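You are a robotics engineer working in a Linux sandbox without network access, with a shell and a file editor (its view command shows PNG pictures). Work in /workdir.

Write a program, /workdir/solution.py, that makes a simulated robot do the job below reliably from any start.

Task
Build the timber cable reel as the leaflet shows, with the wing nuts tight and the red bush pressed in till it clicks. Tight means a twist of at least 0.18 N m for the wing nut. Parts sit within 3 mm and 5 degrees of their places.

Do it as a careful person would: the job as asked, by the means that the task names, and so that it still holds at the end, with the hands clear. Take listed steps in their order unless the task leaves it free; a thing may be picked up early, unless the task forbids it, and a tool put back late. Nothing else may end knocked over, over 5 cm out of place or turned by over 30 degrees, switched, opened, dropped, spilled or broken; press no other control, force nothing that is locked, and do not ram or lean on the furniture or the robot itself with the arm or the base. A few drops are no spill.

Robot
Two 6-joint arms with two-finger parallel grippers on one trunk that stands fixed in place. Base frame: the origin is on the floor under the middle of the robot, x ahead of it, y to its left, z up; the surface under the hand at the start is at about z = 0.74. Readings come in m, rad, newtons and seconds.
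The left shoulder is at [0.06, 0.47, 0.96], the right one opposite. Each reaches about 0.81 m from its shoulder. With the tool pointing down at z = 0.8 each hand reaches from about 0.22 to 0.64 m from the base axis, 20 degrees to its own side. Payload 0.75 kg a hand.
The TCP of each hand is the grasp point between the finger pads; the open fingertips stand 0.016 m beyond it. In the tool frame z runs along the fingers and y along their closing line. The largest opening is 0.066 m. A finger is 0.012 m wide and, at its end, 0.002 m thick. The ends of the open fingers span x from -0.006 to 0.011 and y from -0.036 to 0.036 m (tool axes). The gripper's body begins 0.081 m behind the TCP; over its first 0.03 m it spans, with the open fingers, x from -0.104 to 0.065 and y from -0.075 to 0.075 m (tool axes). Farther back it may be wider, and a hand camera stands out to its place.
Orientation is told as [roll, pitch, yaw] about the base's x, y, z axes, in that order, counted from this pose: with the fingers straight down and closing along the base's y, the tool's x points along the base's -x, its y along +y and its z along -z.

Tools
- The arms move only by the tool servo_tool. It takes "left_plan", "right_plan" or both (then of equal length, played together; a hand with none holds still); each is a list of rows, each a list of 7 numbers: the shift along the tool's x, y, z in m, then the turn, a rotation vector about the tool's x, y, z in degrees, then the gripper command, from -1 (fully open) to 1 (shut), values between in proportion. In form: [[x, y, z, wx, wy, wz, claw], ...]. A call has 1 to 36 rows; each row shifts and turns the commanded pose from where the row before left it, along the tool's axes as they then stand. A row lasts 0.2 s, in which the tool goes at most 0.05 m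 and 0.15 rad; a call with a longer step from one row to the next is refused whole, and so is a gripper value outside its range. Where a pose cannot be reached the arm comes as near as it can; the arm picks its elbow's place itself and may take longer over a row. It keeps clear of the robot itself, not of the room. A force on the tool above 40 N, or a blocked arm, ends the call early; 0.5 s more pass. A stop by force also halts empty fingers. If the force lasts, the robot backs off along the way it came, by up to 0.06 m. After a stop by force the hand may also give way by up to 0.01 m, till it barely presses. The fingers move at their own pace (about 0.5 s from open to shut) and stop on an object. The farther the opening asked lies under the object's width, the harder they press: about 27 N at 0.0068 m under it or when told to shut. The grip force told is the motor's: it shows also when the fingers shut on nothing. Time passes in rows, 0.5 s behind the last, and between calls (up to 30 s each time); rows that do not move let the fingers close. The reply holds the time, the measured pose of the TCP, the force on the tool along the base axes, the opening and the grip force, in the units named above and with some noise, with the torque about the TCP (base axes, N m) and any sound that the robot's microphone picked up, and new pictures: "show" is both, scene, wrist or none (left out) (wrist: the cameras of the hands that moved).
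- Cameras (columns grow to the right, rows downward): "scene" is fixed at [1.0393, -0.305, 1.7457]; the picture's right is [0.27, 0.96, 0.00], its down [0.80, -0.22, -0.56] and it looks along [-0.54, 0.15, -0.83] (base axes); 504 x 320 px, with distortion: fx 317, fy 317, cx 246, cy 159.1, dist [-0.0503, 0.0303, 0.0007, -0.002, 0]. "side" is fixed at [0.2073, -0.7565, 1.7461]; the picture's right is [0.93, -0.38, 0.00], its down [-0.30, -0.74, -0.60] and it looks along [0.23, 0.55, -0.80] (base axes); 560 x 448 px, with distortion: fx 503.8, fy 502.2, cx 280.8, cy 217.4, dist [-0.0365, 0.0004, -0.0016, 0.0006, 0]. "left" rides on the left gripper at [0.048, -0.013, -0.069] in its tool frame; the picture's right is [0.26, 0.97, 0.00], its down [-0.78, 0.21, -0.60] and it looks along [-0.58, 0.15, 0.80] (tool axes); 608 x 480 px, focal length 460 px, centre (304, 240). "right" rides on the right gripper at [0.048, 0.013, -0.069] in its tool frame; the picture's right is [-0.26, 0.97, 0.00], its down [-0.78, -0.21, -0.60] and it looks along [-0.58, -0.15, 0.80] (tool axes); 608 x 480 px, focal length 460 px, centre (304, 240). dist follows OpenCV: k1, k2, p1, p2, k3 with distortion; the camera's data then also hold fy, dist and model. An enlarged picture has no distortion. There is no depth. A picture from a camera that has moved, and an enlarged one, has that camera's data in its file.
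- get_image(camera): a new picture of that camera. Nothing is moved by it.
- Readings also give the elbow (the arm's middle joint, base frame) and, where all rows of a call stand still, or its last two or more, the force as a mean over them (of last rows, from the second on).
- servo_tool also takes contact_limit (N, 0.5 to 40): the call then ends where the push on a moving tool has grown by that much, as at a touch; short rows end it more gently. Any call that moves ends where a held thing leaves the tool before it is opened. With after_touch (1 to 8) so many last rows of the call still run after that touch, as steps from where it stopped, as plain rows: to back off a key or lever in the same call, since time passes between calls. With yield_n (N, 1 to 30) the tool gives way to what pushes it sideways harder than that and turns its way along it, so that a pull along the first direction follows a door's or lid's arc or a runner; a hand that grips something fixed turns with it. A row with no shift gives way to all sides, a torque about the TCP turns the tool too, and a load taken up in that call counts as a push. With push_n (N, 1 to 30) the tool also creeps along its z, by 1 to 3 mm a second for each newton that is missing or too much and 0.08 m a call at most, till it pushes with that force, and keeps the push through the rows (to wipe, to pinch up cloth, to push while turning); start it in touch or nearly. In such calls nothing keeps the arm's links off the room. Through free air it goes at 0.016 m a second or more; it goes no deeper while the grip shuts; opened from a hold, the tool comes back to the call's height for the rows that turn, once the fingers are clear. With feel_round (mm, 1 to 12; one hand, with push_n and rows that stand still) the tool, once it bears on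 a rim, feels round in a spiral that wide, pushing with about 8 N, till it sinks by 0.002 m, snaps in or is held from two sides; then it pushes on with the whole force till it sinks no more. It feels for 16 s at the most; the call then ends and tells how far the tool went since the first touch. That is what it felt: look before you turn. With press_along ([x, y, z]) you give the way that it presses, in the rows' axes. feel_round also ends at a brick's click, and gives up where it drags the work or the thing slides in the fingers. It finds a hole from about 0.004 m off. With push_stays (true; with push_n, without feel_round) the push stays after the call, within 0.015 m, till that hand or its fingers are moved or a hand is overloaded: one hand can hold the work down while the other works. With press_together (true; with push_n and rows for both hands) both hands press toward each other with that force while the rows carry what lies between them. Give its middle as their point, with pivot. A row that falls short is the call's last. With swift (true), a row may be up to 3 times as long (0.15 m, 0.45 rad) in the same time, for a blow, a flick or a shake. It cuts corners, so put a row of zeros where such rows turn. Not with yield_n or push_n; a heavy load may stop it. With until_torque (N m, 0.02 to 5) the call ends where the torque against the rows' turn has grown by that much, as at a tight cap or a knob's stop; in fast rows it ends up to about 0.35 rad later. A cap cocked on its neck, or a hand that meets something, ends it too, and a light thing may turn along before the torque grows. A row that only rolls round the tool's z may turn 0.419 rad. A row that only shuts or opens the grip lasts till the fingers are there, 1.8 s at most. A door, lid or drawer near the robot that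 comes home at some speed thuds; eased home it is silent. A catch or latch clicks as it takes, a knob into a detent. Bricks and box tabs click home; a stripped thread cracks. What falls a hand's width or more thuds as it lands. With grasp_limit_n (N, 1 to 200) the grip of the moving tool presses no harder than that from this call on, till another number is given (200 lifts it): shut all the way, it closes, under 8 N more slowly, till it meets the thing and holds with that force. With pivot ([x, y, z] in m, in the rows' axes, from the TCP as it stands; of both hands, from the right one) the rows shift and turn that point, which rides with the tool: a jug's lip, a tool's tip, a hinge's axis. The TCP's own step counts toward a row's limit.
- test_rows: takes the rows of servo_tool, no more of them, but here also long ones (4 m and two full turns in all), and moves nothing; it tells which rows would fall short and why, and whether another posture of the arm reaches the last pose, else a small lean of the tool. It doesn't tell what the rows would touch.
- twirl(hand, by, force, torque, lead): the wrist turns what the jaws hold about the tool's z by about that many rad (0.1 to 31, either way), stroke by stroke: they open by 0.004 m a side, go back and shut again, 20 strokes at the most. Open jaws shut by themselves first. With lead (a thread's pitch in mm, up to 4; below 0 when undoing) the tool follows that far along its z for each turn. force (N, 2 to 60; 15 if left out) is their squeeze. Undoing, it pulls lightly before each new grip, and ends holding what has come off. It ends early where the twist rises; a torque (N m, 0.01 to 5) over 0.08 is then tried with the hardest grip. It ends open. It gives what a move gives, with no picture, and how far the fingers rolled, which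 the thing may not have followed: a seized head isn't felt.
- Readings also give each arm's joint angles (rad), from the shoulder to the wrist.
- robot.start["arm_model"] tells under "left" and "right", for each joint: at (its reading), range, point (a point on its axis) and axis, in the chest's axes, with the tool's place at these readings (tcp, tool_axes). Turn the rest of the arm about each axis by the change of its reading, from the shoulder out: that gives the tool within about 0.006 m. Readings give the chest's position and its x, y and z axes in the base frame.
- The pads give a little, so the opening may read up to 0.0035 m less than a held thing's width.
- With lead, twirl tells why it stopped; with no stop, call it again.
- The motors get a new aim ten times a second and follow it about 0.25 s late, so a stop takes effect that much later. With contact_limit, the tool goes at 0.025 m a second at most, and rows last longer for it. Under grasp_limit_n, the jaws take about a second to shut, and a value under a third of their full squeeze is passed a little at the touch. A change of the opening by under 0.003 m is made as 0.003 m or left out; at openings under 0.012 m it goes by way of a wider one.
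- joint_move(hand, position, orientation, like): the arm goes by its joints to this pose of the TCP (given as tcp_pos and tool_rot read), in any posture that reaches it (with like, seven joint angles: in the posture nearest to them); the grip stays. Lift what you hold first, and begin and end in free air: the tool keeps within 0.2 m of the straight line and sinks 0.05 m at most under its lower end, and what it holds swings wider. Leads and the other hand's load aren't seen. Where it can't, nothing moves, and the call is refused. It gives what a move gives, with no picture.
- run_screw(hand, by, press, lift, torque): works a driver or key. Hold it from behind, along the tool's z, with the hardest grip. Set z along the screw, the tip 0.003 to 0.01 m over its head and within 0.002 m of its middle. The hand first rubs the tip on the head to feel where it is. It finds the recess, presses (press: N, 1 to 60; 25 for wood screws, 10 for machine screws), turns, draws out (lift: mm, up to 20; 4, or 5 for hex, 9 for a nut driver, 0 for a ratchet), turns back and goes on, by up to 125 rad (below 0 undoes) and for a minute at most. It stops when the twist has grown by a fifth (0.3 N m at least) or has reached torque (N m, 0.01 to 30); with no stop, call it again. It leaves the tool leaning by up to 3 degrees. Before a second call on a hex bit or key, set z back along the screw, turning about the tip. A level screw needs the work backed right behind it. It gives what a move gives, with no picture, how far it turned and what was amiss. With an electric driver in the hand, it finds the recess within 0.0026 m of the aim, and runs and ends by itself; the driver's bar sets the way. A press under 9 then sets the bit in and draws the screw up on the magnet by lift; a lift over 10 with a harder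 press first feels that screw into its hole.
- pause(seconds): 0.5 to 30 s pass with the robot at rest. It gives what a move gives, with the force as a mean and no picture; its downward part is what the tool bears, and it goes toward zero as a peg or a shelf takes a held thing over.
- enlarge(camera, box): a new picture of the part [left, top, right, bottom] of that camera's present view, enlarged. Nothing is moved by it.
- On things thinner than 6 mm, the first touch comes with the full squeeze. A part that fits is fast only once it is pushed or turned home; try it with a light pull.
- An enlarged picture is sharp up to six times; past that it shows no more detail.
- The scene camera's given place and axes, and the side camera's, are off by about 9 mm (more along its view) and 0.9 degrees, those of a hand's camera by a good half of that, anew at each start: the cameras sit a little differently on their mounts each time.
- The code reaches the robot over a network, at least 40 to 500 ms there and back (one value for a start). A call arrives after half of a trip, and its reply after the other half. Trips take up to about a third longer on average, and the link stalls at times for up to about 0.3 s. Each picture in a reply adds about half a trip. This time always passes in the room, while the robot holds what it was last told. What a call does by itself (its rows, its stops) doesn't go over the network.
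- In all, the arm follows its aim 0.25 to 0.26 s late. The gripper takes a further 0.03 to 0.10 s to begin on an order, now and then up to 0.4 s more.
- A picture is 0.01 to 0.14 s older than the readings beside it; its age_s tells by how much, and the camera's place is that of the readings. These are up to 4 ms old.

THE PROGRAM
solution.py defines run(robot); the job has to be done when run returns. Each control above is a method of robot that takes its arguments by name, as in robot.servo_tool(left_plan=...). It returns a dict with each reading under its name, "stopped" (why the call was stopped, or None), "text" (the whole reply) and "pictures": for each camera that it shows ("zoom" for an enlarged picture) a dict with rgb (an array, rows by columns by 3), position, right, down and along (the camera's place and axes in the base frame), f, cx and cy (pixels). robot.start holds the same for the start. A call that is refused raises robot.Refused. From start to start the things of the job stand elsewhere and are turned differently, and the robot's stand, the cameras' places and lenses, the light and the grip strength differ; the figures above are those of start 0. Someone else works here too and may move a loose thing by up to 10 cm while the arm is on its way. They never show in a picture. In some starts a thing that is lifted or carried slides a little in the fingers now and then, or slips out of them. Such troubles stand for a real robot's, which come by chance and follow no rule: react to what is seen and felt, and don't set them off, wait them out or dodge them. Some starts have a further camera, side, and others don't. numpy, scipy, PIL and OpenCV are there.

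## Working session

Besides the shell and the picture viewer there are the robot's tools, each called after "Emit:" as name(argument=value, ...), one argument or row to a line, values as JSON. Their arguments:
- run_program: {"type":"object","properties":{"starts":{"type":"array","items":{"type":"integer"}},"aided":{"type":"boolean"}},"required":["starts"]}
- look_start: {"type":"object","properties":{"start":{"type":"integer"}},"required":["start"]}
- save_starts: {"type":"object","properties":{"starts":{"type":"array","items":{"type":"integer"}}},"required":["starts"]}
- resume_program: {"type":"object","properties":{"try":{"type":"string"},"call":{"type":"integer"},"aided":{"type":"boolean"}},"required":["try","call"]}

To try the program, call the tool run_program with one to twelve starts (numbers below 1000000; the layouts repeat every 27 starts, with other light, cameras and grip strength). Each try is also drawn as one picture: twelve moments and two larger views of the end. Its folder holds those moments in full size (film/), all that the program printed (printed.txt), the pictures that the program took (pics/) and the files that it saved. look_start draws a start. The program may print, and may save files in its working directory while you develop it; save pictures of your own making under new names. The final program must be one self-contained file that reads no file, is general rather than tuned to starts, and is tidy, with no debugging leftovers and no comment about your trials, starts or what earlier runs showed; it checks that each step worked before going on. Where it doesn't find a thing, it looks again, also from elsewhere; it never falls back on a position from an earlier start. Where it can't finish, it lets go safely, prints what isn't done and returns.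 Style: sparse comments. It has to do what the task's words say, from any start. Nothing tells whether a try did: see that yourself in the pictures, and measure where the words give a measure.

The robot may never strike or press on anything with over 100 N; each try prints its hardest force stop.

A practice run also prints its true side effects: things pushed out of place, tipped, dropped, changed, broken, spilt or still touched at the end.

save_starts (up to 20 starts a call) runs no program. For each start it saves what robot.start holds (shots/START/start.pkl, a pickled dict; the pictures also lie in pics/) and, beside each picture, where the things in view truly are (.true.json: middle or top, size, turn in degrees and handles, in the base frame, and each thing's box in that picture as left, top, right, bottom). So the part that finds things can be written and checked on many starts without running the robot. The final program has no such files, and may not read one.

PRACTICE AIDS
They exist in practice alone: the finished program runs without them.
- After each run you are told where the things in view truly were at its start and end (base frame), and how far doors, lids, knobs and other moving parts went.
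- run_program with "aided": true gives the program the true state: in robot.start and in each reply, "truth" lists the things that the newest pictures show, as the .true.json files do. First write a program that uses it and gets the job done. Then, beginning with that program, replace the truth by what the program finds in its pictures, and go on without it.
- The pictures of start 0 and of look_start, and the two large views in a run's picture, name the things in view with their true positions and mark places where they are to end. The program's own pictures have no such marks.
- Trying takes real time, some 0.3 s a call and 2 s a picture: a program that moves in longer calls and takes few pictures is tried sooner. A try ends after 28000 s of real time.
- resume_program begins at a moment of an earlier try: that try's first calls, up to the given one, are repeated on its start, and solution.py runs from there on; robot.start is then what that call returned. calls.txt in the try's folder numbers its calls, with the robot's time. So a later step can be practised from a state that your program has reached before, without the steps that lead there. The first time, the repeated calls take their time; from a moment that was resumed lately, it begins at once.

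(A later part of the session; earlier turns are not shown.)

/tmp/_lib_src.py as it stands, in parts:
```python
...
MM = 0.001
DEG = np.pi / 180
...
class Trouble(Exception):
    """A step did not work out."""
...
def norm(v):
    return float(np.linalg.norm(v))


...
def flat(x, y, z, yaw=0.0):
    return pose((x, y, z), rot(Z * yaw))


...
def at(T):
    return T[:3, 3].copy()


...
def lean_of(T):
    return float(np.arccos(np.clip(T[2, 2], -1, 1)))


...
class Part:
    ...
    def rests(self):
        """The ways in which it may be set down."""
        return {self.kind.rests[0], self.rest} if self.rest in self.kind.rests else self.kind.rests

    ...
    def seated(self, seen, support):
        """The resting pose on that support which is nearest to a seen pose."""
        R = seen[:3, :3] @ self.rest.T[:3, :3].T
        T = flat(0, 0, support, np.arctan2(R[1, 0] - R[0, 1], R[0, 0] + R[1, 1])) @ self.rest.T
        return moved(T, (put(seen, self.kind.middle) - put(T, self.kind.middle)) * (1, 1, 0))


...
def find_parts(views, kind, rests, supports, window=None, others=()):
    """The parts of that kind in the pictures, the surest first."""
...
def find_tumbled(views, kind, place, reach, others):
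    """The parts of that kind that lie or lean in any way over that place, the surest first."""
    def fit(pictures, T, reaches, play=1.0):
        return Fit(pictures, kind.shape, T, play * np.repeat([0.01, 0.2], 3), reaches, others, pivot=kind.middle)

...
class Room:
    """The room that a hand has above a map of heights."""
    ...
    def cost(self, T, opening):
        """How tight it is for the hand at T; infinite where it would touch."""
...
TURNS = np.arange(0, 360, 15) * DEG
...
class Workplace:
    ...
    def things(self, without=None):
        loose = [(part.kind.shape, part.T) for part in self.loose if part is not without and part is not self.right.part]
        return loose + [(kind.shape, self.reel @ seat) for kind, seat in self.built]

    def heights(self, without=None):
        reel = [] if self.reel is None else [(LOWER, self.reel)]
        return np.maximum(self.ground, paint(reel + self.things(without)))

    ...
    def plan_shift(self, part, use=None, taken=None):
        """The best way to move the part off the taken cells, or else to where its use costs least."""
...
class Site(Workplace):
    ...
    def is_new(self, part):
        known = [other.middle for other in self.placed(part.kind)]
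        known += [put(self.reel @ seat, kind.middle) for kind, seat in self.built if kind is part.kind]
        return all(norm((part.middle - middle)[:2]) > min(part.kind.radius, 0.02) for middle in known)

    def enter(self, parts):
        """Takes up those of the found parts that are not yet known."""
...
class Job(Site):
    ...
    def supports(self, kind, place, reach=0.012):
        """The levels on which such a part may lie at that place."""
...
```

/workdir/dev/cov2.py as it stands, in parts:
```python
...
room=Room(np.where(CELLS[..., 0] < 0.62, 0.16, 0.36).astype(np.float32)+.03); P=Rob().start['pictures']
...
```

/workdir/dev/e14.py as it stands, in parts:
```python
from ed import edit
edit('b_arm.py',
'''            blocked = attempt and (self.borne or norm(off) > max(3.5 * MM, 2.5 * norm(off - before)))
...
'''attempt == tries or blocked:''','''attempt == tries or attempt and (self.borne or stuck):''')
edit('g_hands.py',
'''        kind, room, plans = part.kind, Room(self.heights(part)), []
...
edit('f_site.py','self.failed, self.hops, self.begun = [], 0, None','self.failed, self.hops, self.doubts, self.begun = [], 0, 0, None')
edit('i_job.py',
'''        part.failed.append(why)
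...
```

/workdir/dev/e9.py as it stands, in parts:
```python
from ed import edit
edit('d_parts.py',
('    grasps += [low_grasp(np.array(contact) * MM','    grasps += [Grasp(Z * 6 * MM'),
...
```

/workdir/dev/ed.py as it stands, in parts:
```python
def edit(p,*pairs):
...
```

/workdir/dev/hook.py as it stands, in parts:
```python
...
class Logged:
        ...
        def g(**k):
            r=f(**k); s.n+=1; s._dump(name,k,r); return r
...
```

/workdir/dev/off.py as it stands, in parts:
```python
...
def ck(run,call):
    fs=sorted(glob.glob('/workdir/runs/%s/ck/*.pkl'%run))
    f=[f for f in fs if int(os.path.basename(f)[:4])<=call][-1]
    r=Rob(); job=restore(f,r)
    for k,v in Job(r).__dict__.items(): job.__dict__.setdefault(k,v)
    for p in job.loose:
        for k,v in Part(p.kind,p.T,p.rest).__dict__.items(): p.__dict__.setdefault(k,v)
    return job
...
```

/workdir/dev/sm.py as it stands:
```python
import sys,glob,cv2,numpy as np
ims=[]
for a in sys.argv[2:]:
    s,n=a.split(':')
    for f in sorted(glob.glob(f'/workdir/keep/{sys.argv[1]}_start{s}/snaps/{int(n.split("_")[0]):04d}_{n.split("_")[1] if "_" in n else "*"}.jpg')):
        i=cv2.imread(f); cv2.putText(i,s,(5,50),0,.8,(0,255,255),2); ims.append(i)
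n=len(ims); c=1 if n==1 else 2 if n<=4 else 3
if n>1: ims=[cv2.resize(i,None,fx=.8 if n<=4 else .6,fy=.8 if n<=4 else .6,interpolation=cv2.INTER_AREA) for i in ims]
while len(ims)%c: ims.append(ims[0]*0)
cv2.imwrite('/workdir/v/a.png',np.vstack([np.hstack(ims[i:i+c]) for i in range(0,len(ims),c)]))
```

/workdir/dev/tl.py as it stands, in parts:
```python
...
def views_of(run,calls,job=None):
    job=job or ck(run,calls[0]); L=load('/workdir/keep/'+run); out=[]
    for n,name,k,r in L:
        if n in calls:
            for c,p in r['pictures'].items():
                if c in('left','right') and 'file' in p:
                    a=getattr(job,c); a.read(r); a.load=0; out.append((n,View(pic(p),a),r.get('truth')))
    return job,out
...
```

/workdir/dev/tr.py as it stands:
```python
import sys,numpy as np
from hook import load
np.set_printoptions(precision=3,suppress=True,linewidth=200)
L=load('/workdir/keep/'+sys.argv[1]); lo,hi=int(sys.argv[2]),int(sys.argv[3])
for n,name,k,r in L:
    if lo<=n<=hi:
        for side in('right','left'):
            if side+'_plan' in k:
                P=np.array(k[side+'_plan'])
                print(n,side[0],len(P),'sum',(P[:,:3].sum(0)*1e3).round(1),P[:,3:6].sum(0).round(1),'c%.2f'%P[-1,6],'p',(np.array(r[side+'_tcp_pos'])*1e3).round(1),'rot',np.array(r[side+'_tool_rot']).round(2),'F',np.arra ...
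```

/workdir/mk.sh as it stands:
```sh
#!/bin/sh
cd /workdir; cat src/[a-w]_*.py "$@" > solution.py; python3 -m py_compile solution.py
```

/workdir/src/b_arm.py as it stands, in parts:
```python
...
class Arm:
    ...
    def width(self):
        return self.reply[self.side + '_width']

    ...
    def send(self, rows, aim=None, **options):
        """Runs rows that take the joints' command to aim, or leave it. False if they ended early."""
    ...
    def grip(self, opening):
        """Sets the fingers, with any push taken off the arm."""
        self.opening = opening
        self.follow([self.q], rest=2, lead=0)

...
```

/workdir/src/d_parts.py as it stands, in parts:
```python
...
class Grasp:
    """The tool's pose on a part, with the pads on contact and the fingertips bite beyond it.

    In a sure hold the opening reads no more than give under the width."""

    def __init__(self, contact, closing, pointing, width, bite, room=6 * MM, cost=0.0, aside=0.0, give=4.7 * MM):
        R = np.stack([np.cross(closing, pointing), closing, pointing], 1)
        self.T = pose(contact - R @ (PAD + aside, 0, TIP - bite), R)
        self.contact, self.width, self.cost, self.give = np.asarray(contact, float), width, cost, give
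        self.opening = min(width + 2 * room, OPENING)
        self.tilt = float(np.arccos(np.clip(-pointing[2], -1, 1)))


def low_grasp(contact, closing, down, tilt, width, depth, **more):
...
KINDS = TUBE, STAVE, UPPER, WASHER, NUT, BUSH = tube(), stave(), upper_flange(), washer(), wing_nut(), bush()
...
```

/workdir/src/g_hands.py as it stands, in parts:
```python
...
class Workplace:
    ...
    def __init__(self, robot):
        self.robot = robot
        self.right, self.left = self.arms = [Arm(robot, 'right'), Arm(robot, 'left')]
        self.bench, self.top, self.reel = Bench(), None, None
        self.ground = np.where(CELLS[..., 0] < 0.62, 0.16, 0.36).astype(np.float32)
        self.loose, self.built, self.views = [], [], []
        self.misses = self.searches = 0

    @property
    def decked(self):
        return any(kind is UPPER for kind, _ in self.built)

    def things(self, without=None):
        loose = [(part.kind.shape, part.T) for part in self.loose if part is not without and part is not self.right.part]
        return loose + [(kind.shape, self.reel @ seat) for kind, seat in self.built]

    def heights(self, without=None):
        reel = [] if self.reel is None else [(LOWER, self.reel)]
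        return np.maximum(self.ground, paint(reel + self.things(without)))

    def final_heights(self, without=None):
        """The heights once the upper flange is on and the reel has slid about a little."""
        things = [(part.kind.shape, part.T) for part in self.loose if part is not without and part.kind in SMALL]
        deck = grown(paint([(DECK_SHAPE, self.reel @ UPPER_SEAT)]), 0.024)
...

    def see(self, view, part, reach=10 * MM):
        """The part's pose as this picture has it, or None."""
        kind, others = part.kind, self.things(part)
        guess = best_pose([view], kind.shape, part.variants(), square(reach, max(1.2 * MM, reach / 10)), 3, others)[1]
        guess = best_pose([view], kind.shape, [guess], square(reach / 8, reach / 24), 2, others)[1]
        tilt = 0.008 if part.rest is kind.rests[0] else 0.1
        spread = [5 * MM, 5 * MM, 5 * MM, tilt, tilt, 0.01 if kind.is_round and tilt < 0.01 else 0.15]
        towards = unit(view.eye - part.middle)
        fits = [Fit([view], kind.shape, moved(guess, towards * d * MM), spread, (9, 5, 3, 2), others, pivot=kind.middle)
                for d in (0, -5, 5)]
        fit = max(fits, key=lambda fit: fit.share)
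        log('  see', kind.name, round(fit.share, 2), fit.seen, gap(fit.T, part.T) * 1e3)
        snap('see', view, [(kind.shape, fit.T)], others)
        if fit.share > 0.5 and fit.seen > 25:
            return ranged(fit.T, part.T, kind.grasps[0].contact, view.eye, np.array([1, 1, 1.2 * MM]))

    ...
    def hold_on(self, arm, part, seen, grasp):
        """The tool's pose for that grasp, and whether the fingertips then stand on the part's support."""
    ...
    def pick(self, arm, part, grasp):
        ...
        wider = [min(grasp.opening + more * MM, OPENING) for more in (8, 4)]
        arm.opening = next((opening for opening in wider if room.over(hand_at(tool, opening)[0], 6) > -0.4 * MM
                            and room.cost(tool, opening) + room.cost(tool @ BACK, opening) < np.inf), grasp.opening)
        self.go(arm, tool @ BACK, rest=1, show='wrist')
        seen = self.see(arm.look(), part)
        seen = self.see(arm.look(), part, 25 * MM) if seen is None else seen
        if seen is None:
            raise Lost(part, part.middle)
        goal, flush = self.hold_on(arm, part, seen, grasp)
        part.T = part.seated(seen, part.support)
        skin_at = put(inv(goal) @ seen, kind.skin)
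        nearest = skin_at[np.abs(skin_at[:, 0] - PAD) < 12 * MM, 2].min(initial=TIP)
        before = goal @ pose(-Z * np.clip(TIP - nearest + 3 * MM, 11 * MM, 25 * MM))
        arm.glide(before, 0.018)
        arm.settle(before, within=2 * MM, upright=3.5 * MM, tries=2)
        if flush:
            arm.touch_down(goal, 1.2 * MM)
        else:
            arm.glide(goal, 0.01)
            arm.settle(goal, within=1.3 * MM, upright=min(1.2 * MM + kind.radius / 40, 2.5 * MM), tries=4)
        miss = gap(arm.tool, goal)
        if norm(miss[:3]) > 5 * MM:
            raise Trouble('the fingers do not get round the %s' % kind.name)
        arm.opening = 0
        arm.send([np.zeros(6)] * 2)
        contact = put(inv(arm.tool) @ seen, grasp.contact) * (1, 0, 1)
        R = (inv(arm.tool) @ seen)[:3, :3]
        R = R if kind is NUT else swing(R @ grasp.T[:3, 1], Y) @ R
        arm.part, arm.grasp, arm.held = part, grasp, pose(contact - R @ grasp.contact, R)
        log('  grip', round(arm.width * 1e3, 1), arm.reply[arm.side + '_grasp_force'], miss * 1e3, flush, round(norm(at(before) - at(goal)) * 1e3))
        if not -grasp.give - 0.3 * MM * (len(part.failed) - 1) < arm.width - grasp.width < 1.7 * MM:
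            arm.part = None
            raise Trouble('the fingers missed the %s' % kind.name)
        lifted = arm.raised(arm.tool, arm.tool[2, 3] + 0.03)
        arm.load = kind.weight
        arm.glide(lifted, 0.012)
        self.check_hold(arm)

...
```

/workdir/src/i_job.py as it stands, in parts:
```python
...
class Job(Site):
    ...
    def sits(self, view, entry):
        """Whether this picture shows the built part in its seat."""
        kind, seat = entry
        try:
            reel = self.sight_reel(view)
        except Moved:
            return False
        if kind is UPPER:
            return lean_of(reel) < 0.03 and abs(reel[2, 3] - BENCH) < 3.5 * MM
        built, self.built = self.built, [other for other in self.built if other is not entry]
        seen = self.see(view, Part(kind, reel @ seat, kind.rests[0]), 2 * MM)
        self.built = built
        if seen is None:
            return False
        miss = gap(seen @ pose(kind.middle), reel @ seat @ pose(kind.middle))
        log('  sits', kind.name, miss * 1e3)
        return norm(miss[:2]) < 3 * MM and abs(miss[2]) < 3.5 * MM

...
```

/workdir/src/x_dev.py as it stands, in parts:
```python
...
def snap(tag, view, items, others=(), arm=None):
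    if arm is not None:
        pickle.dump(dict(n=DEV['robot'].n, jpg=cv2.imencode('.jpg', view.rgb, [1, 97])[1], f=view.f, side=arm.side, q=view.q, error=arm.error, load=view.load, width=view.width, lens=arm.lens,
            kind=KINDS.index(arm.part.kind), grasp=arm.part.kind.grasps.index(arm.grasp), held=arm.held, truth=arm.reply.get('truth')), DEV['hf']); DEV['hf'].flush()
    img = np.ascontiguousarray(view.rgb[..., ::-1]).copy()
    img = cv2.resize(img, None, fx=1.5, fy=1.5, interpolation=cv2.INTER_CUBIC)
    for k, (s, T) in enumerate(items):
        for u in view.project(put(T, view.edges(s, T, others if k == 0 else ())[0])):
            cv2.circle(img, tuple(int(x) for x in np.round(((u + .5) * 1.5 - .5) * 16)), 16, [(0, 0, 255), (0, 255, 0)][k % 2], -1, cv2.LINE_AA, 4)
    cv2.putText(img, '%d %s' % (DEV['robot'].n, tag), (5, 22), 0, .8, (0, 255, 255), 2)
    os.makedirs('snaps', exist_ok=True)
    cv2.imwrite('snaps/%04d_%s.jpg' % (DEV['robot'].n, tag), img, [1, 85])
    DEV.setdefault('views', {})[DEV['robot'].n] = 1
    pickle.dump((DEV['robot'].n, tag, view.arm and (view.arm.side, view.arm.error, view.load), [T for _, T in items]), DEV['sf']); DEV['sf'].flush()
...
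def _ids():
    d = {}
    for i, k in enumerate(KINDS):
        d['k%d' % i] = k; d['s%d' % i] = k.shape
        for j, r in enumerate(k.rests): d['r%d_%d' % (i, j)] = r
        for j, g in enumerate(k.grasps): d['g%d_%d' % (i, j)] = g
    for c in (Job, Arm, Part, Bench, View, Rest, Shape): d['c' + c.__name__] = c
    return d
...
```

```bash
cd /workdir/dev; awk '$1>=780 && $1<=860' ../keep/031_start121/dbg.txt | grep -v "===" | cut -c1-170; python3 tr.py 031_start121 788 842 | cut -c1-190; python3 sm.py 031 121:$(ls ../keep/031_start121/snaps | awk -F_ '$1>=780 && $1<=850' | sed 's/.jpg//' | head -9 | tr '\n' ' ' | sed 's/ $//; s/ / 121:/g')
```

```text
780 1654   reel 0.73 161 [-6.3 -5.   0.1  1.2  0.2 30.1]
780 1654   see wing nut 0.77 133 [ -1.5  -1.3  -0.   -0.1  -1.1 -52.9]
780 1654   sits wing nut [ -1.5  -1.3  -0.   -0.1  -1.1 -52.9]
780 1654 fetch wing nut inf
780 1654 shift wing nut [('left', 2.3), ('left', 4.58)]
780 1654 pick left wing nut [349.5 440.8 748. ] tilt 75 q [-0.3  0.4  2.3  0.4  0.7  0.8]
782 1667   see wing nut 0.74 125 [   0.9   -1.2    1.4   10.1 -176.8    9.6]
783 1668   settle 0 [ 0.6 -0.6  1.4  1.9 -3.1  3. ] -1.4
784 1670   settle 0 [ 0.3  0.4 -0.  -2.1 -2.1  0.4] 7.1
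786 1672   touch 5.5 [ -0.2  -0.7  -1.2   6.7   5.9 -10.2] [-2.5, 2.3, 13.3]
787 1673   grip 32.0 33.1 [ -0.2  -0.7  -1.2   6.7   5.9 -10.2] True 13
787 1673 TROUBLE Trouble('the fingers missed the wing nut') 
789 1676 fetch wing nut inf
789 1676 shift wing nut [('left', 2.4), ('left', 4.63)]
789 1676 pick left wing nut [350.5 439.5 748. ] tilt 75 q [-0.3  0.4  2.3  0.4  0.7 -2.3]
790 1686   see wing nut 0.82 132 [  -6.1    0.1   -0.2    6.6 -357.3 -151.7]
791 1688   settle 0 [ 1.  -1.1  0.1  4.7 -6.  -5.1] -0.1
794 1690   settle 2 [-0.8 -0.8 -0.   1.4  0.1 -2.5] 4.0
796 1692   touch 5.5 [-0.4  0.6 -1.3  8.1  9.9 -8.4] [-6.6, 0.7, 22.8]
797 1693   grip 41.0 0.0 [-0.4  0.6 -1.3  8.1  9.9 -8.4] True 11
797 1693 TROUBLE Trouble('the fingers missed the wing nut') 
799 1697 fetch wing nut inf
799 1697 shift wing nut [('left', 2.81), ('left', 4.64)]
799 1697 pick left wing nut [344.4 439.4 748. ] tilt 60 q [-0.5  0.5  2.2  0.6  0.8  0.6]
800 1706   see wing nut 0.74 141 [  -4.8    5.3    1.3  -51.3 -366.9 -201.6]
802 1709   settle 1 [ 1.   0.8  1.2 -0.3 -3.8  4.2] -1.2
803 1710   settle 0 [-0.3  0.5 -0.   3.6  0.3  5.8] 5.5
805 1712   touch 5.5 [  1.5  -0.6  -0.8   6.9   6.5 -23.7] [2.0, -3.2, 18.4]
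806 1713   grip 7.0 33.2 [  1.5  -0.6  -0.8   6.9   6.5 -23.7] True 11
806 1713 TROUBLE Trouble('the fingers missed the wing nut') 
808 1716 fetch wing nut inf
808 1716 shift wing nut [('left', 3.25), ('left', 4.61)]
808 1716 pick left wing nut [339.7 444.8 748. ] tilt 90 q [-0.1  0.3  2.4 -0.   0.5 -1.4]
809 1726   see wing nut 0.23 137 [   0.9    5.5    3.2  561.2 -117.9  218.4]
810 1727   see wing nut 0.46 137 [ -11.8    8.9   -0.1 -138.2 -324.9 -352.7]
810 1727 TROUBLE Lost('the wing nut was lost from sight') 
812 1738   closer wing nut [321.8 446.  740. ] [740.] [(0.5, array([321.9, 445.2, 748. ]))]
813 1741   tumbled [(np.float64(0.82), array([321.9, 445.1, 749. ]), 90), (np.float64(0.82), array([321.8, 445.1, 749.2]), 90)]
813 1741   found wing nut 0.82 [321.9 445.1 749. ] 90 True
813 1741 fetch wing nut inf
813 1741 shift wing nut [('left', 3.05), ('left', 4.6)]
813 1741 pick left wing nut [329.5 452.4 749. ] tilt 75 q [-0.3  0.2  2.6  0.8  0.3  1.2]
814 1754   see wing nut 0.76 135 [   0.9    0.5   -3.3 -160.  -160.   -23.4]
816 1757   settle 1 [ 1.  -1.3  1.3 -2.2 -0.2  4.5] -1.3
817 1758   settle 0 [-0.2 -0.2 -0.   6.2 -0.3 -6.3] 4.5
819 1760   touch 5.5 [ 0.5  0.3 -0.3  1.5  3.6 -7.4] [-10.1, 2.7, 21.6]
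820 1760   grip 41.7 0.1 [ 0.5  0.3 -0.3  1.5  3.6 -7.4] True 14
820 1760 TROUBLE Trouble('the fingers missed the wing nut') 
822 1764 fetch wing nut inf
822 1764 shift wing nut [('left', 3.1), ('left', 4.6)]
822 1764 pick left wing nut [330.5 453.2 749. ] tilt 75 q [-0.3  0.2  2.6  0.8  0.3 -1.8]
823 1774   see wing nut 0.85 132 [  -3.1    3.8   -1.1 -292.1 -220.3 -181.6]
824 1776   settle 0 [ 1.  -0.1  0.3  2.6 -0.1  1.1] -0.3
826 1778   settle 1 [-1.   0.3 -0.   4.3  0.9  4. ] 5.3
828 1780   touch 5.5 [ 1.5 -0.  -0.8 -2.1 -0.   3.7] [-5.9, -1.2, 25.0]
829 1782   grip 41.7 0.0 [ 1.5 -0.  -0.8 -2.1 -0.   3.7] True 19
829 1782 TROUBLE Trouble('the fingers missed the wing nut') 
831 1785 fetch wing nut inf
831 1785 shift wing nut [('left', 3.32), ('left', 4.6)]
831 1785 pick left wing nut [327.1 456.5 749. ] tilt 90 q [-0.1  0.3  2.5 -0.   0.4 -0.6]
832 1790   see wing nut 0.81 136 [   1.4    0.5   -0.5 -311.4 -192.9   26. ]
833 1792   settle 0 [ 0.5  0.6  0.3  4.6 -0.5  1.2] -0.3
834 1793   settle 0 [-0.3 -0.2 -0.  -1.8  1.7 -4.1] 5.1
836 1794   touch 5.5 [ 1.2  0.6 -1.1  3.3 -2.2  4.1] [0.8, 1.5, 18.4]
837 1796   grip 32.4 32.9 [ 1.2  0.6 -1.1  3.3 -2.2  4.1] True 14
838 1797 set left [326.  -86.  857.2] q None
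839 1801   held [0.53, 0.54] 111 [ -2.8   0.1   1.3 -50.1   0.1   1.1]
839 1801 TROUBLE Trouble('the left hand does not reach there') 
839 1801 set left [524.1 425.3 748. ] q [-0.1  0.7  1.7  0.1  0.8  0. ]
840 1807   held [0.64, 0.7] 111 [ -0.1  -0.2  -0.  -28.1  -0.1   1.3]
841 1808   settle 0 [ 1.  -0.1  0.   2.   5.1 -3.1] -1.1
844 1811   touch 9.000000000000002 [-3.2  1.2 -4.7  5.2  9.1 -3.8] [-5.9, 0.8, 27.7]
846 1814 fetch wing nut inf
846 1814 shift wing nut [('left', 2.61), ('left', 4.47)]
846 1814 pick left wing nut [520.8 426.5 748.1] tilt 75 q [-0.1  0.5  1.9 -0.2  0.4  0.3]
847 1819   see wing nut 0.77 139 [  -3.7   -0.7    2.2 -124.7 -490.4 -132.6]
849 1822   settle 1 [  0.2   0.1   1.   11.4  -3.1 -16.8] -1.0
852 1825   settle 2 [-0.   0.4 -0.   6.1 -1.5  2. ] 4.7
854 1827   touch 5.5 [ -0.1   0.5  -2.  -15.7   5.3   9.7] [-2.2, 0.1, 5.4]
855 1828   grip 32.4 33.4 [ -0.1   0.5  -2.  -15.7   5.3   9.7] True 14
856 1829 set left [326.  -86.  857.2] q [-0.8  1.   0.8 -1.2  1.4 -1.3]
857 1835   held [0.63, 0.81] 102 [ -2.2   0.1   4.9  98.7  87.4 -33.9]
858 1837   settle 0 [ 0.2 -1.3 -0.   6.  -3.2 -2.3] 1.2
860 1839   touch 5.5 [  0.2   0.7   0.8 -10.3   6.1   2.7] [-8.5, 9.5, 4.1]
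788 l 3 sum [-0.1 -1.8 -5.6] [-0.5  0.2  0.9] c-0.33 p [346.3 419.5 757.6] rot [ 0.09  0.27 -1.44] F [ 7. -3. -1.] w43.7 t1674.5  
789 l 4 sum [ -3.    6.4 -50.1] [-1.1 -0.8  0.1] c-0.33 p [344.1 405.6 800.3] rot [ 0.09  0.27 -1.44] F [-0.  0. -7.] w44.1 t1676.0  
790 l 27 sum [-4.   4.5  4.4] [   1.4    4.4 -180.2] c-0.58 p [349.7 413.7 802.8] rot [ 0.01 -0.25  1.71] F [-5.  1.  2.] w52.3 t1685.6  
791 l 4 sum [-7.3 20.9 33.4] [13.7  0.3  5.6] c-0.58 p [335.5 428.2 773.8] rot [-0.21 -0.25  1.61] F [ 2. -0.  4.] w52.3 t1687.5  
792 l 3 sum [  1.8 -11.7   4.9] [ 2.1  0.4 -0.6] c-0.58 p [343.2 427.7 768. ] rot [-0.24 -0.25  1.61] F [-4.  2.  4.] w52.3 t1688.7  
793 l 1 sum [-1.2  1.4  0.5] [-0.6  0.1 -0.2] c-0.58 p [343.7 428.9 768. ] rot [-0.24 -0.24  1.62] F [-3.  0.  1.] w52.3 t1689.6  
794 l 1 sum [-1.1  2.2 -0. ] [-0.6 -0.3  0.2] c-0.58 p [342.4 429.9 767.6] rot [-0.23 -0.24  1.62] F [0. 0. 1.] w52.3 t1690.4  
795 l 1 sum [-0.2  7.1  6.9] [-1.5 -0.6  0.5] c-0.58 p [338.8 430.9 762.7] rot [-0.21 -0.25  1.61] F [-4.  0. 17.] w52.3 t1691.3  
796 l 1 sum [-0.   1.8  2.7] [-0.4 -0.2  0.1] c-0.58 p [338.6 430.6 762.4] rot [-0.21 -0.26  1.6 ] F [-7.  1. 23.] w51.9 t1692.2  
797 l 2 sum [0. 0. 0.] [0. 0. 0.] c1.00 p [333.7 430.5 761.4] rot [-0.19 -0.27  1.59] F [3. 1. 4.] w41.0 t1693.2 stopped in row 1 (left hand): the force on the tool passed its limit at 47 N 
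798 l 3 sum [0. 0. 0.] [0. 0. 0.] c-0.61 p [334.6 431.4 762.5] rot [-0.19 -0.28  1.58] F [2. 0. 3.] w53.0 t1695.6  
799 l 4 sum [  1.   -4.2 -49. ] [0.4 0.6 0.3] c-0.61 p [321.  420.  801.7] rot [-0.18 -0.27  1.58] F [-0.  0. -6.] w53.4 t1697.1  
800 l 27 sum [-11.4 -13.4   2.5] [-10.3   6.4 183.2] c-0.58 p [338.5 395.7 795.4] rot [-0.01  0.51 -1.6 ] F [-4.  3.  2.] w53.4 t1706.3  
801 l 4 sum [ 11.2 -22.2  34.4] [-16.9  -0.6   3.8] c-0.58 p [327.  420.9 770.4] rot [ 0.26  0.51 -1.66] F [ 2. -1.  2.] w53.4 t1708.1  
802 l 1 sum [ 1.6 -1.6  0.9] [ 0.2  0.2 -0. ] c-0.58 p [324.8 422.  769.1] rot [ 0.25  0.51 -1.67] F [ 2. -2.  2.] w53.4 t1709.0  
803 l 3 sum [ 0.8 10.   5.6] [-1.6 -0.6 -1.3] c-0.58 p [333.2 425.1 766.6] rot [ 0.28  0.5  -1.66] F [-5.  1.  3.] w53.4 t1710.2  
804 l 1 sum [-1.2 -7.3  6.2] [1.3 0.6 0.9] c-0.58 p [331.  427.4 760.8] rot [ 0.25  0.51 -1.67] F [-2.  1.  8.] w53.0 t1711.3  
805 l 1 sum [-0.7 -8.4  3.6] [1.  0.2 1.2] c-0.58 p [330.9 427.2 760.4] rot [ 0.25  0.52 -1.69] F [ 2. -3. 18.] w52.6 t1712.1  
806 l 2 sum [0. 0. 0.] [0. 0. 0.] c1.00 p [323.1 428.5 756.3] rot [ 0.22  0.52 -1.71] F [ 2. -2. -3.] w7.0 t1713.1 stopped in row 1 (left hand): the force on the tool passed its limit at 40 
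807 l 3 sum [0. 0. 0.] [0. 0. 0.] c0.42 p [323.9 428.1 756.8] rot [ 0.22  0.53 -1.72] F [ 1. -1.  1.] w19.1 t1714.8  
808 l 4 sum [ -1.2   3.8 -48.4] [-0.5 -0.4  0.2] c0.42 p [310.  409.7 795.5] rot [ 0.21  0.53 -1.72] F [-1.  1. -6.] w19.1 t1716.2  
809 l 27 sum [-12.3  17.7   3.2] [  25.8    9.4 -177.6] c-0.58 p [333.6 433.9 805. ] rot [0.   0.02 1.34] F [-5.  1.  2.] w51.9 t1726.0  
810 l 1 sum [0. 0. 0.] [0. 0. 0.] c-0.58 p [333.9 433.9 805.1] rot [0.   0.02 1.34] F [-6.  0.  1.] w51.9 t1727.2  
811 l 14 sum [  75.     9.9 -218.2] [-5.4  8.7 83.8] c-1.00 p [ 284.3  405.1 1025. ] rot [-0.03  0.21 -0.11] F [ 0.  1. -4.] w65.9 t1731.1  
812 l 7 sum [-80.2  27.5 175. ] [  6.8   1.1 -37. ] c-1.00 p [325.9 435.4 843.7] rot [-0.02  0.22  0.54] F [2. 0. 2.] w65.9 t1737.5  
813 l 12 sum [12.6  1.3 -1.1] [-12.2  -0.8  68.3] c-1.00 p [312.7 437.2 842.5] rot [-0.02  0.19 -0.66] F [ 6. -2. -2.] w65.9 t1740.9  
814 l 16 sum [-12.5 -12.   42.7] [-17.    2.2  95.4] c-0.58 p [304.4 430.8 802.8] rot [ 0.    0.25 -2.34] F [ 2. -1.  4.] w51.9 t1754.1  
815 l 3 sum [ 3.  -7.5 33. ] [-7.6  0.5 -1.4] c-0.58 p [307.7 440.6 771.4] rot [ 0.14  0.26 -2.33] F [ 0. -1.  2.] w51.9 t1755.7  
816 l 1 sum [ 2.7 -1.1  0.5] [-0.2  0.   0.2] c-0.58 p [308.4 444.5 770.9] rot [ 0.14  0.26 -2.33] F [-1. -1.  2.] w51.9 t1756.6  
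817 l 3 sum [6.5 8.2 9. ] [-1.3  1.  -0.7] c-0.58 p [317.5 444.1 763.9] rot [ 0.16  0.27 -2.31] F [-3.  0.  2.] w51.9 t1757.8  
818 l 1 sum [-5.1 -6.4  5.7] [ 1.5 -0.9  0.3] c-0.58 p [314.3 444.9 759.4] rot [ 0.14  0.26 -2.33] F [-7.  2. 13.] w51.9 t1758.7  
819 l 1 sum [-3.4 -2.6  2.7] [ 0.6 -0.7 -0.3] c-0.58 p [314.3 444.9 759.1] rot [ 0.14  0.26 -2.33] F [-10.   3.  22.] w51.9 t1759.5  
820 l 2 sum [0. 0. 0.] [0. 0. 0.] c1.00 p [312.2 448.2 758.6] rot [ 0.13  0.27 -2.33] F [-4.  0.  7.] w41.7 t1760.4 stopped in row 1 (left hand): the force on the tool passed its limit at 55
821 l 3 sum [0. 0. 0.] [0. 0. 0.] c-0.63 p [313.6 445.8 759.5] rot [ 0.14  0.27 -2.33] F [ 2. -2.  2.] w53.0 t1762.9  
822 l 4 sum [ -3.6   1.3 -46.8] [-0.2 -0.5  0. ] c-0.63 p [296.2 444.6 799.6] rot [ 0.12  0.26 -2.32] F [ 6.  0. -5.] w53.8 t1764.5  
823 l 31 sum [ 5.2 12.1  1.4] [   0.4    3.5 -177.4] c-0.58 p [307.  439.1 804.6] rot [ 0.   -0.25  0.78] F [ 0. -1.  4.] w53.8 t1774.3  
824 l 3 sum [-1.6  7.7 29.7] [ 3.  -0.5 10.2] c-0.58 p [308.6 450.3 776.2] rot [-0.   -0.26  0.6 ] F [-0. -1.  3.] w53.8 t1776.0  
825 l 3 sum [-9.2 -7.  13.9] [ 1.3 -1.5 -0.4] c-0.58 p [319.  450.9 764. ] rot [-0.02 -0.27  0.59] F [-5. -1.  3.] w53.8 t1777.3  
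826 l 1 sum [-0.7  1.4  0.3] [-0.1  0.1 -0.2] c-0.58 p [319.3 452.4 763.3] rot [-0.02 -0.27  0.6 ] F [-4.  0.  4.] w53.8 t1778.1  
827 l 1 sum [6.6 4.9 6.6] [-1.3  1.3  0.3] c-0.58 p [315.8 453.4 757.3] rot [-0.   -0.26  0.6 ] F [-9. -1. 19.] w54.2 t1779.6  
828 l 1 sum [7.  5.3 3.7] [-0.8  1.1  0.2] c-0.58 p [315.8 453.5 757.2] rot [-0.   -0.26  0.6 ] F [-6. -1. 25.] w54.2 t1780.5  
829 l 2 sum [0. 0. 0.] [0. 0. 0.] c1.00 p [314.1 455.9 757.4] rot [ 0.01 -0.26  0.59] F [-8.  2. 12.] w41.7 t1781.5 stopped in row 1 (left hand): the force on the tool passed its limit at 41
830 l 3 sum [0. 0. 0.] [0. 0. 0.] c-0.63 p [311.3 460.7 757.9] rot [ 0.03 -0.26  0.58] F [-10.   4.  15.] w52.6 t1783.8  
831 l 4 sum [  2.5   5.8 -46.5] [-0.6  0.4  0.7] c-0.63 p [301.5 452.1 799.6] rot [ 0.02 -0.25  0.58] F [ 6. -0. -7.] w54.2 t1785.3  
832 l 4 sum [-15.3 -10.9  -2.6] [ 1.5 15.2 -0.3] c-0.58 p [315.7 449.4 806.8] rot [-0.01  0.01  0.59] F [-6.  1.  2.] w51.1 t1790.0  
833 l 3 sum [-1.2 10.6 31.9] [12.3  0.  -1.9] c-0.58 p [316.5 455.6 776.2] rot [-0.24  0.02  0.62] F [2. 0. 3.] w51.1 t1791.5  
834 l 3 sum [-8.6 -6.5  7.6] [ 0.8 -1.8  0.7] c-0.58 p [322.8 454.4 768. ] rot [-0.24 -0.01  0.62] F [-4. -0.  4.] w51.1 t1792.8  
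835 l 1 sum [5.5 5.  7.1] [-0.9  1.5 -0.4] c-0.58 p [319.8 454.2 761.9] rot [-0.23  0.01  0.62] F [-5. -0.  8.] w51.1 t1793.7  
836 l 1 sum [8.2 5.8 4.1] [-0.8  1.5 -0.5] c-0.58 p [319.8 454.5 761.7] rot [-0.23  0.01  0.62] F [ 1.  2. 18.] w50.3 t1794.5  
837 l 2 sum [0. 0. 0.] [0. 0. 0.] c1.00 p [316.5 458.7 759.6] rot [-0.22  0.02  0.64] F [-3.  4. 17.] w32.4 t1795.8  
838 l 4 sum [-11.7 -11.1 -38.1] [ 1.3 -2.3 -0.1] c1.00 p [316.7 458.4 789.9] rot [-0.23  0.02  0.63] F [-1. -1. -6.] w32.4 t1797.2  
839 l 16 sum [ 268.  -388.8  232.2] [-12.9  64.8 -22.7] c1.00 p [327.6 -64.2 908.4] rot [0.21 1.17 0.85] F [-12.  12.   2.] w32.4 t1801.1  
840 l 18 sum [-200.2  373.2 -160.5] [-28.  -55.3  60.7] c1.00 p [507.  430.  783.2] rot [ 0.09  0.01 -0.21] F [ 1. -1.  3.] w32.4 t1806.8  
841 l 3 sum [-2.3 -1.2 23.7] [ 1.8 -0.7 -0.5] c1.00 p [508.9 429.4 760.1] rot [ 0.05 -0.   -0.2 ] F [ 1. -1.  3.] w32.4 t1808.3  
842 l 1 sum [ 2.6 -0.6  5.7] [0.1 0.7 0. ] c1.00 p [506.7 430.3 756.8] rot [ 0.05  0.01 -0.2 ] F [-9.  1. 10.] w32.4 t1809.2  
```

```bash
cd /workdir/dev; cat > t.py <<'E'
from ed import edit
edit('g_hands.py',
'''        goal, flush = self.hold_on(arm, part, seen, grasp)
        part.T = part.seated(seen, part.support)
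''','''        goal, flush = self.hold_on(arm, part, seen, grasp)
        part.T = part.seated(seen, part.support)
        if norm(at(part.T @ grasp.T) - at(tool)) > 8 * MM and room.cost(part.T @ grasp.T, arm.opening) == np.inf:
            raise Trouble('the %s has moved to where this hold has no room' % kind.name)
''',
'''        arm.opening = 0
        arm.send([np.zeros(6)] * 2)
        contact =''','''        arm.opening = 0
        if arm.lift > 18 or not arm.send([np.zeros(6)] * 2):
            arm.grip(0)
        contact =''',
'''        if not -grasp.give - 0.3 * MM * (len(part.failed) - 1) < arm.width - grasp.width < 1.7 * MM:
            arm.part = None
            raise Trouble('the fingers missed the %s' % kind.name)
''','''        if not -grasp.give - 0.3 * MM * (len(part.failed) - 1) < arm.width - grasp.width < 1.7 * MM:
            if not (grasp.slantwise and 2.5 * MM < arm.width < grasp.width):
                arm.part = None
                raise Trouble('the fingers missed the %s' % kind.name)
            arm.grasp = copy.copy(grasp)
            arm.grasp.width = arm.width + 1 * MM
''',
'''    def see(self, view, part, reach=10 * MM):''','''    def see(self, view, part, reach=10 * MM, least=0.5):''',
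'''        if fit.share > 0.5 and fit.seen > 25:''','''        if fit.share > least and fit.seen > 25:''')
edit('b_arm.py',
'''    @property
    def borne(self):
        return self.reply[self.side + '_contact_force'][2] > 7.5
''','''    @property
    def lift(self):
        return self.reply[self.side + '_contact_force'][2]

    @property
    def borne(self):
        return self.lift > 7.5
''')
edit('i_job.py','''kind.rests[0]), 2 * MM)
''','''kind.rests[0]), 2 * MM, 0.62 if kind is WASHER else 0.5)
''')
edit('d_parts.py',
'''    In a sure hold the opening reads no more than give under the width."""''',
'''    In a sure hold the opening reads no more than give under the width. A slantwise hold may turn the part."""''',
'''        self.tilt = float(np.arccos(np.clip(-pointing[2], -1, 1)))
''','''        self.tilt = float(np.arccos(np.clip(-pointing[2], -1, 1)))
        self.slantwise = 0.1 < abs(closing[2]) < 0.9
''')
E
python3 t.py; sed -i 's/grasp=arm.part.kind.grasps.index(arm.grasp)/grasp=[i for i, g in enumerate(arm.part.kind.grasps) if g.T is arm.grasp.T][0]/' ../src/x_dev.py; grep -n "for c in (Job" ../src/x_dev.py; sed -i 's/for c in (Job, Arm, Part, Bench, View, Rest, Shape)/for c in (Job, Arm, Part, Bench, View, Rest, Shape, Grasp)/' ../src/x_dev.py
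cat > t.py <<'E'
from off import *
print([(k.name,sum(g.slantwise for g in k.grasps),len(k.grasps)) for k in KINDS])
E
python3 t.py; cat tf7.py | head -40
```

```text
34:    for c in (Job, Arm, Part, Bench, View, Rest, Shape): d['c' + c.__name__] = c
[('tube', np.int64(0), 132), ('stave', np.int64(0), 38), ('upper flange', np.int64(0), 48), ('washer', np.int64(0), 72), ('wing nut', np.int64(104), 200), ('bush', np.int64(0), 72)]
from tl import *
C=[('029_start125',c,k,p,r) for c,k,p,r in (((370,371),364,(637.2,-40),.05),((379,380),364,(645.8,-25.9),.025),((833,835),833,(645.2,-29.1),.025),((839,840),833,(644.7,-27.9),.05),((845,847),844,(644.6,-26.5),.025),((851,853),844,(643.9,-26.8),.025),((943,945),943,(646,-26),.025),((983,985),943,(639.5,-14.8),.025),((534,535),530,(642.2,-348.3),.025))]+[('028_start90',(1062,1061),1088,(359,-25),.04)]
D=[]
for run,calls,c,place,reach in C:
    job,vs=views_of(run,calls,ck(run,c)); views=[v for _,v,_ in vs]; place=np.r_[place,740]*MM
    job.loose=[p for p in job.loose if p.kind is not NUT or norm(p.middle-place)>.03]
    D.append((calls,views,place,reach,job.things()))
if __name__=='__main__':
  ims=[]
  for calls,views,place,reach,others in D:
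    t=time.time(); parts=find_tumbled(views,NUT,place,reach,others); print(calls,len(views),'t %.0f'%(time.time()-t),[(round(p.score,2),(p.middle*1e3).round(1).tolist(),round(lean_of(p.T)/DEG),p.rest in NUT.rests) for p in parts[:1]],flush=True)
    col=[]
    for v in (views*2)[:2]:
        im=show([v],[(NUT.shape,p.T) for p in parts[:1]],None); u=np.clip(v.project(place+Z*.008).astype(int),70,400); col.append(im[u[1]-70:u[1]+70,u[0]-70:u[0]+70])
    ims.append(np.vstack(col))
  cv2.imwrite('/workdir/v/a.png',np.hstack(ims))
```

```bash
cd /workdir/dev; cat tl.py; cat > t.py <<'E'
from tl import *
run='031_start179'
job,vs=views_of(run,(465,467),ck(run,467)); views=[v for _,v,_ in vs]
seat=[s for k,s in job.built if k is WASHER][-1]; job.built=job.built[:-1]
place=at(job.reel@seat); print(place, job.supports(WASHER,place))
for v in views:
    span=0.07
    f=find_parts([v],WASHER,WASHER.rests,job.supports(WASHER,place),(place[:2]-span,place[:2]+span),job.things())
    print([(round(p.score,2),(p.middle*1e3).round(1)) for p in f if job.is_new(p)])
parts=[p for p in find_tumbled(views,WASHER,place,.025,job.things()) if job.is_new(p)]
print([(round(p.score,2),(p.middle*1e3).round(1).tolist(),round(lean_of(p.T)/DEG),p.rest in WASHER.rests) for p in parts[:3]])
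if parts:
    job.enter(parts[:1]); p=parts[0]
    import lib,functools
    goals=[(0,job.reel@seat@flat(0,0,0,t)) for t in TURNS]
    gs=[g for g in WASHER.grasps if g.tilt<.2]
    use=functools.partial(job.best_move,job.right,grasps=gs,goals=goals,leaning=.2,opening=None)
    c,g,goal=use(Room(job.heights(p)),p); print('fetch',c,g and np.degrees(np.arccos(-(p.T@g.T)[2,2])))
    plan=job.plan_shift(p,use); print(plan and (plan[0].side,np.degrees(plan[1].tilt),np.degrees(np.arccos(-(p.T@plan[1].T)[2,2])),at(plan[2])))
E
python3 t.py
```

```text
from off import *
def views_of(run,calls,job=None):
    job=job or ck(run,calls[0]); L=load('/workdir/keep/'+run); out=[]
    for n,name,k,r in L:
        if n in calls:
            for c,p in r['pictures'].items():
                if c in('left','right') and 'file' in p:
                    a=getattr(job,c); a.read(r); a.load=0; out.append((n,View(pic(p),a),r.get('truth')))
    return job,out
def show(views,items,name='/workdir/v/a.png'):
    ims=[]
    for v in views:
        im=np.ascontiguousarray(v.rgb[...,::-1]).copy()
        for k,(s,T) in enumerate(items):
            for u in v.project(put(T,v.edges(s,T)[0])): cv2.circle(im,tuple(int(x) for x in np.round(u)),1,[(0,0,255),(0,255,0),(255,0,0)][k%3],-1)
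        ims.append(im)
    im=np.hstack(ims)
    if name: cv2.imwrite(name,im)
    return im
[ 0.43 -0.29  0.85] [0.85]
[]
[(0.33, array([ 433.1, -290.4,  856. ]))]
[(np.float64(0.84), [432.5, -289.5, 862.4], 49, False), (np.float64(0.83), [432.1, -289.6, 864.1], 49, False), (np.float64(0.83), [432.5, -289.5, 862.7], 50, False)]
fetch inf None
('right', np.float64(29.999999999999993), np.float64(19.347686360033705), array([ 0.38, -0.23,  0.85]))
```

```bash
cd /workdir; ./mk.sh src/x_dev.py; cd dev; timeout 500 python3 dry.py 0 17 13; cp -r ../src ../keep/src_032
```

```text
17/0 built 19 picks tu1 st16 up1 wa6 wi9 bu2 cpu 46 
13/0 built 19 picks tu1 st16 up1 wa8 wi9 bu1 cpu 38 
```

Emit:
run_program(
  starts=[206,233,260,287],
  aided=true,
)

```text
start 206: the program ran to its end; ended at 1966 s after 1012 calls; force stops 1, the hardest at 40 N; side effects: none; picture: runs/032_start206/film.png
truly, at the start (base frame, m): lower flange middle [0.513, -0.205, 0.803], turned -92.0 degrees; spindle tube middle [0.54, -0.417, 0.797], turned -112.0 degrees; upper flange middle [0.521, -0.592, 0.756], turned 8.0 degrees; stave middle [0.485, 0.007, 0.796], turned -90.0 degrees; stave middle [0.485, 0.059, 0.796], turned -90.0 degrees; stave middle [0.485, 0.111, 0.796], turned -90.0 degrees; stave middle [0.485, 0.163, 0.796], turned -90.0 degrees; stave middle [0.58, 0.007, 0.796], turned -90.0 degrees; stave middle [0.58, 0.059, 0.796], turned -90.0 degrees; stave middle [0.58, 0.111, 0.796], turned -90.0 degrees; stave middle [0.58, 0.163, 0.796], turned -90.0 degrees; thick washer middle [0.325, -0.005, 0.758], turned -90.0 degrees; thick washer middle [0.325, 0.055, 0.758], turned -90.0 degrees; thick washer middle [0.325, 0.115, 0.758], turned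 -90.0 degrees; thick washer middle [0.325, 0.175, 0.758], turned -90.0 degrees; wing nut middle [0.484, -0.041, 0.748], turned 38.0 degrees
truly, at the end (base frame, m): lower flange middle [0.46, -0.259, 0.803], turned -87.0 degrees; spindle tube middle [0.46, -0.259, 0.804], turned -110.0 degrees; upper flange middle [0.461, -0.259, 0.854], turned 3.0 degrees; stave middle [0.436, -0.327, 0.797], turned -110.0 degrees; stave middle [0.491, -0.324, 0.797], turned -65.0 degrees; stave middle [0.526, -0.229, 0.797], turned 25.0 degrees; stave middle [0.429, -0.194, 0.797], turned 115.0 degrees; stave middle [0.528, -0.283, 0.797], turned -20.0 degrees; stave middle [0.485, -0.191, 0.797], turned 70.0 degrees; stave middle [0.393, -0.234, 0.797], turned 160.0 degrees; stave middle [0.395, -0.29, 0.797], turned -155.0 degrees; thick washer middle [0.502, -0.297, 0.856], turned -94.0 degrees; thick washer middle [0.497, -0.218, 0.856], turned -93.0 degrees; thick washer middle [0.419, -0.222, 0.856], turned 124.0 degrees; thick washer middle [0.423, -0.3, 0.856], turned -79.0 degrees; wing nut middle [0.419, -0.221, 0.868], turned -54.0 degrees
The reel is built.
built 19 calls 1012 pics 208 cpu 156 clock 1965.5

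start 233: the program ran to its end; ended at 2009 s after 953 calls; force stops 1, the hardest at 40 N; side effects: none; picture: runs/032_start233/film.png
truly, at the start (base frame, m): lower flange middle [0.513, -0.205, 0.803], turned -92.0 degrees; spindle tube middle [0.54, -0.417, 0.797], turned -112.0 degrees; upper flange middle [0.521, -0.592, 0.756], turned 8.0 degrees; stave middle [0.485, 0.007, 0.796], turned -90.0 degrees; stave middle [0.485, 0.059, 0.796], turned -90.0 degrees; stave middle [0.485, 0.111, 0.796], turned -90.0 degrees; stave middle [0.485, 0.163, 0.796], turned -90.0 degrees; stave middle [0.58, 0.007, 0.796], turned -90.0 degrees; stave middle [0.58, 0.059, 0.796], turned -90.0 degrees; stave middle [0.58, 0.111, 0.796], turned -90.0 degrees; stave middle [0.58, 0.163, 0.796], turned -90.0 degrees; thick washer middle [0.325, -0.005, 0.758], turned -90.0 degrees; thick washer middle [0.325, 0.055, 0.758], turned -90.0 degrees; thick washer middle [0.325, 0.115, 0.758], turned -90.0 degrees; thick washer middle [0.325, 0.175, 0.758], turned -90.0 degrees; wing nut middle [0.484, -0.041, 0.748], turned 38.0 degrees
truly, at the end (base frame, m): lower flange middle [0.461, -0.274, 0.803], turned -93.0 degrees; spindle tube middle [0.461, -0.274, 0.804], turned -112.0 degrees; upper flange middle [0.461, -0.274, 0.854], turned -4.0 degrees; stave middle [0.43, -0.339, 0.797], turned -115.0 degrees; stave middle [0.484, -0.342, 0.797], turned -71.0 degrees; stave middle [0.529, -0.25, 0.797], turned 19.0 degrees; stave middle [0.438, -0.205, 0.797], turned 109.0 degrees; stave middle [0.526, -0.305, 0.797], turned -26.0 degrees; stave middle [0.492, -0.209, 0.797], turned 64.0 degrees; stave middle [0.396, -0.242, 0.797], turned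 154.0 degrees; stave middle [0.393, -0.298, 0.797], turned -161.0 degrees; thick washer middle [0.498, -0.316, 0.856], turned -101.0 degrees; thick washer middle [0.424, -0.232, 0.856], turned -116.0 degrees; thick washer middle [0.502, -0.236, 0.856], turned -124.0 degrees; thick washer middle [0.419, -0.311, 0.856], turned -70.0 degrees; wing nut middle [0.423, -0.232, 0.868], turned -54.0 degrees
The reel is built.
built 19 calls 953 pics 217 cpu 185 clock 2009.2

start 260: the program ran to its end; ended at 1008 s after 442 calls; force stops 0; side effects: none; picture: runs/032_start260/film.png
truly, at the start (base frame, m): lower flange middle [0.513, -0.205, 0.803], turned -92.0 degrees; spindle tube middle [0.54, -0.417, 0.797], turned -112.0 degrees; upper flange middle [0.521, -0.592, 0.756], turned 8.0 degrees; stave middle [0.485, 0.007, 0.796], turned -90.0 degrees; stave middle [0.485, 0.059, 0.796], turned -90.0 degrees; stave middle [0.485, 0.111, 0.796], turned -90.0 degrees; stave middle [0.485, 0.163, 0.796], turned -90.0 degrees; stave middle [0.58, 0.007, 0.796], turned -90.0 degrees; stave middle [0.58, 0.059, 0.796], turned -90.0 degrees; stave middle [0.58, 0.111, 0.796], turned -90.0 degrees; stave middle [0.58, 0.163, 0.796], turned -90.0 degrees; thick washer middle [0.325, -0.005, 0.758], turned -90.0 degrees; thick washer middle [0.325, 0.055, 0.758], turned -90.0 degrees; thick washer middle [0.325, 0.115, 0.758], turned -90.0 degrees; thick washer middle [0.325, 0.175, 0.758], turned -90.0 degrees; wing nut middle [0.484, -0.041, 0.748], turned 38.0 degrees
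truly, at the end (base frame, m): lower flange middle [0.478, -0.255, 0.803], turned -90.0 degrees; spindle tube middle [0.478, -0.255, 0.804], turned -111.0 degrees; upper flange middle [0.478, -0.255, 0.854], turned -1.0 degrees; stave middle [0.45, -0.322, 0.797], turned -113.0 degrees; stave middle [0.505, -0.322, 0.797], turned -68.0 degrees; stave middle [0.544, -0.227, 0.797], turned 23.0 degrees; stave middle [0.451, -0.188, 0.797], turned 112.0 degrees; stave middle [0.544, -0.283, 0.797], turned -23.0 degrees; stave middle [0.505, -0.188, 0.797], turned 68.0 degrees; stave middle [0.411, -0.228, 0.797], turned 158.0 degrees; stave middle [0.411, -0.283, 0.797], turned -157.0 degrees; thick washer middle [0.518, -0.294, 0.856], turned -96.0 degrees; thick washer middle [0.325, 0.055, 0.758], turned -90.0 degrees; thick washer middle [0.451, -0.163, 0.865], turned -106.0 degrees; thick washer middle [0.325, 0.175, 0.758], turned -90.0 degrees; wing nut middle [0.484, -0.041, 0.748], turned 38.0 degrees
Not done: 3 x washer, 4 x wing nut, 1 x bush (the washer sits badly in the fingers).
built 11 calls 442 pics 141 cpu 103 clock 1007.5

start 287: the program ran to its end; ended at 2199 s after 905 calls; force stops 0; side effects: none; picture: runs/032_start287/film.png
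truly, at the start (base frame, m): lower flange middle [0.513, -0.205, 0.803], turned -92.0 degrees; spindle tube middle [0.54, -0.417, 0.797], turned -112.0 degrees; upper flange middle [0.522, -0.592, 0.756], turned 8.0 degrees; stave middle [0.485, 0.007, 0.796], turned -90.0 degrees; stave middle [0.485, 0.059, 0.796], turned -90.0 degrees; stave middle [0.485, 0.111, 0.796], turned -90.0 degrees; stave middle [0.485, 0.163, 0.796], turned -90.0 degrees; stave middle [0.58, 0.007, 0.796], turned -90.0 degrees; stave middle [0.58, 0.059, 0.796], turned -90.0 degrees; stave middle [0.58, 0.111, 0.796], turned -90.0 degrees; stave middle [0.58, 0.163, 0.796], turned -90.0 degrees; thick washer middle [0.325, -0.005, 0.758], turned -90.0 degrees; thick washer middle [0.325, 0.055, 0.758], turned -90.0 degrees; thick washer middle [0.325, 0.115, 0.758], turned -90.0 degrees; thick washer middle [0.325, 0.175, 0.758], turned -90.0 degrees; wing nut middle [0.484, -0.041, 0.748], turned 38.0 degrees
truly, at the end (base frame, m): lower flange middle [0.468, -0.271, 0.803], turned -83.0 degrees; spindle tube middle [0.467, -0.271, 0.804], turned -103.0 degrees; upper flange middle [0.468, -0.271, 0.854], turned 7.0 degrees; stave middle [0.447, -0.34, 0.797], turned -106.0 degrees; stave middle [0.502, -0.334, 0.797], turned -61.0 degrees; stave middle [0.531, -0.236, 0.797], turned 29.0 degrees; stave middle [0.432, -0.208, 0.797], turned 119.0 degrees; stave middle [0.537, -0.291, 0.797], turned -16.0 degrees; stave middle [0.487, -0.201, 0.797], turned 74.0 degrees; stave middle [0.398, -0.251, 0.797], turned 164.0 degrees; stave middle [0.405, -0.306, 0.797], turned -151.0 degrees; thick washer middle [0.511, -0.306, 0.856], turned -94.0 degrees; thick washer middle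 [0.502, -0.228, 0.856], turned -93.0 degrees; thick washer middle [0.423, -0.237, 0.856], turned -29.0 degrees; thick washer middle [0.433, -0.315, 0.856], turned -75.0 degrees; wing nut middle [0.424, -0.236, 0.868], turned -60.0 degrees
The reel is built.
built 19 calls 905 pics 191 cpu 138 clock 2198.4
```

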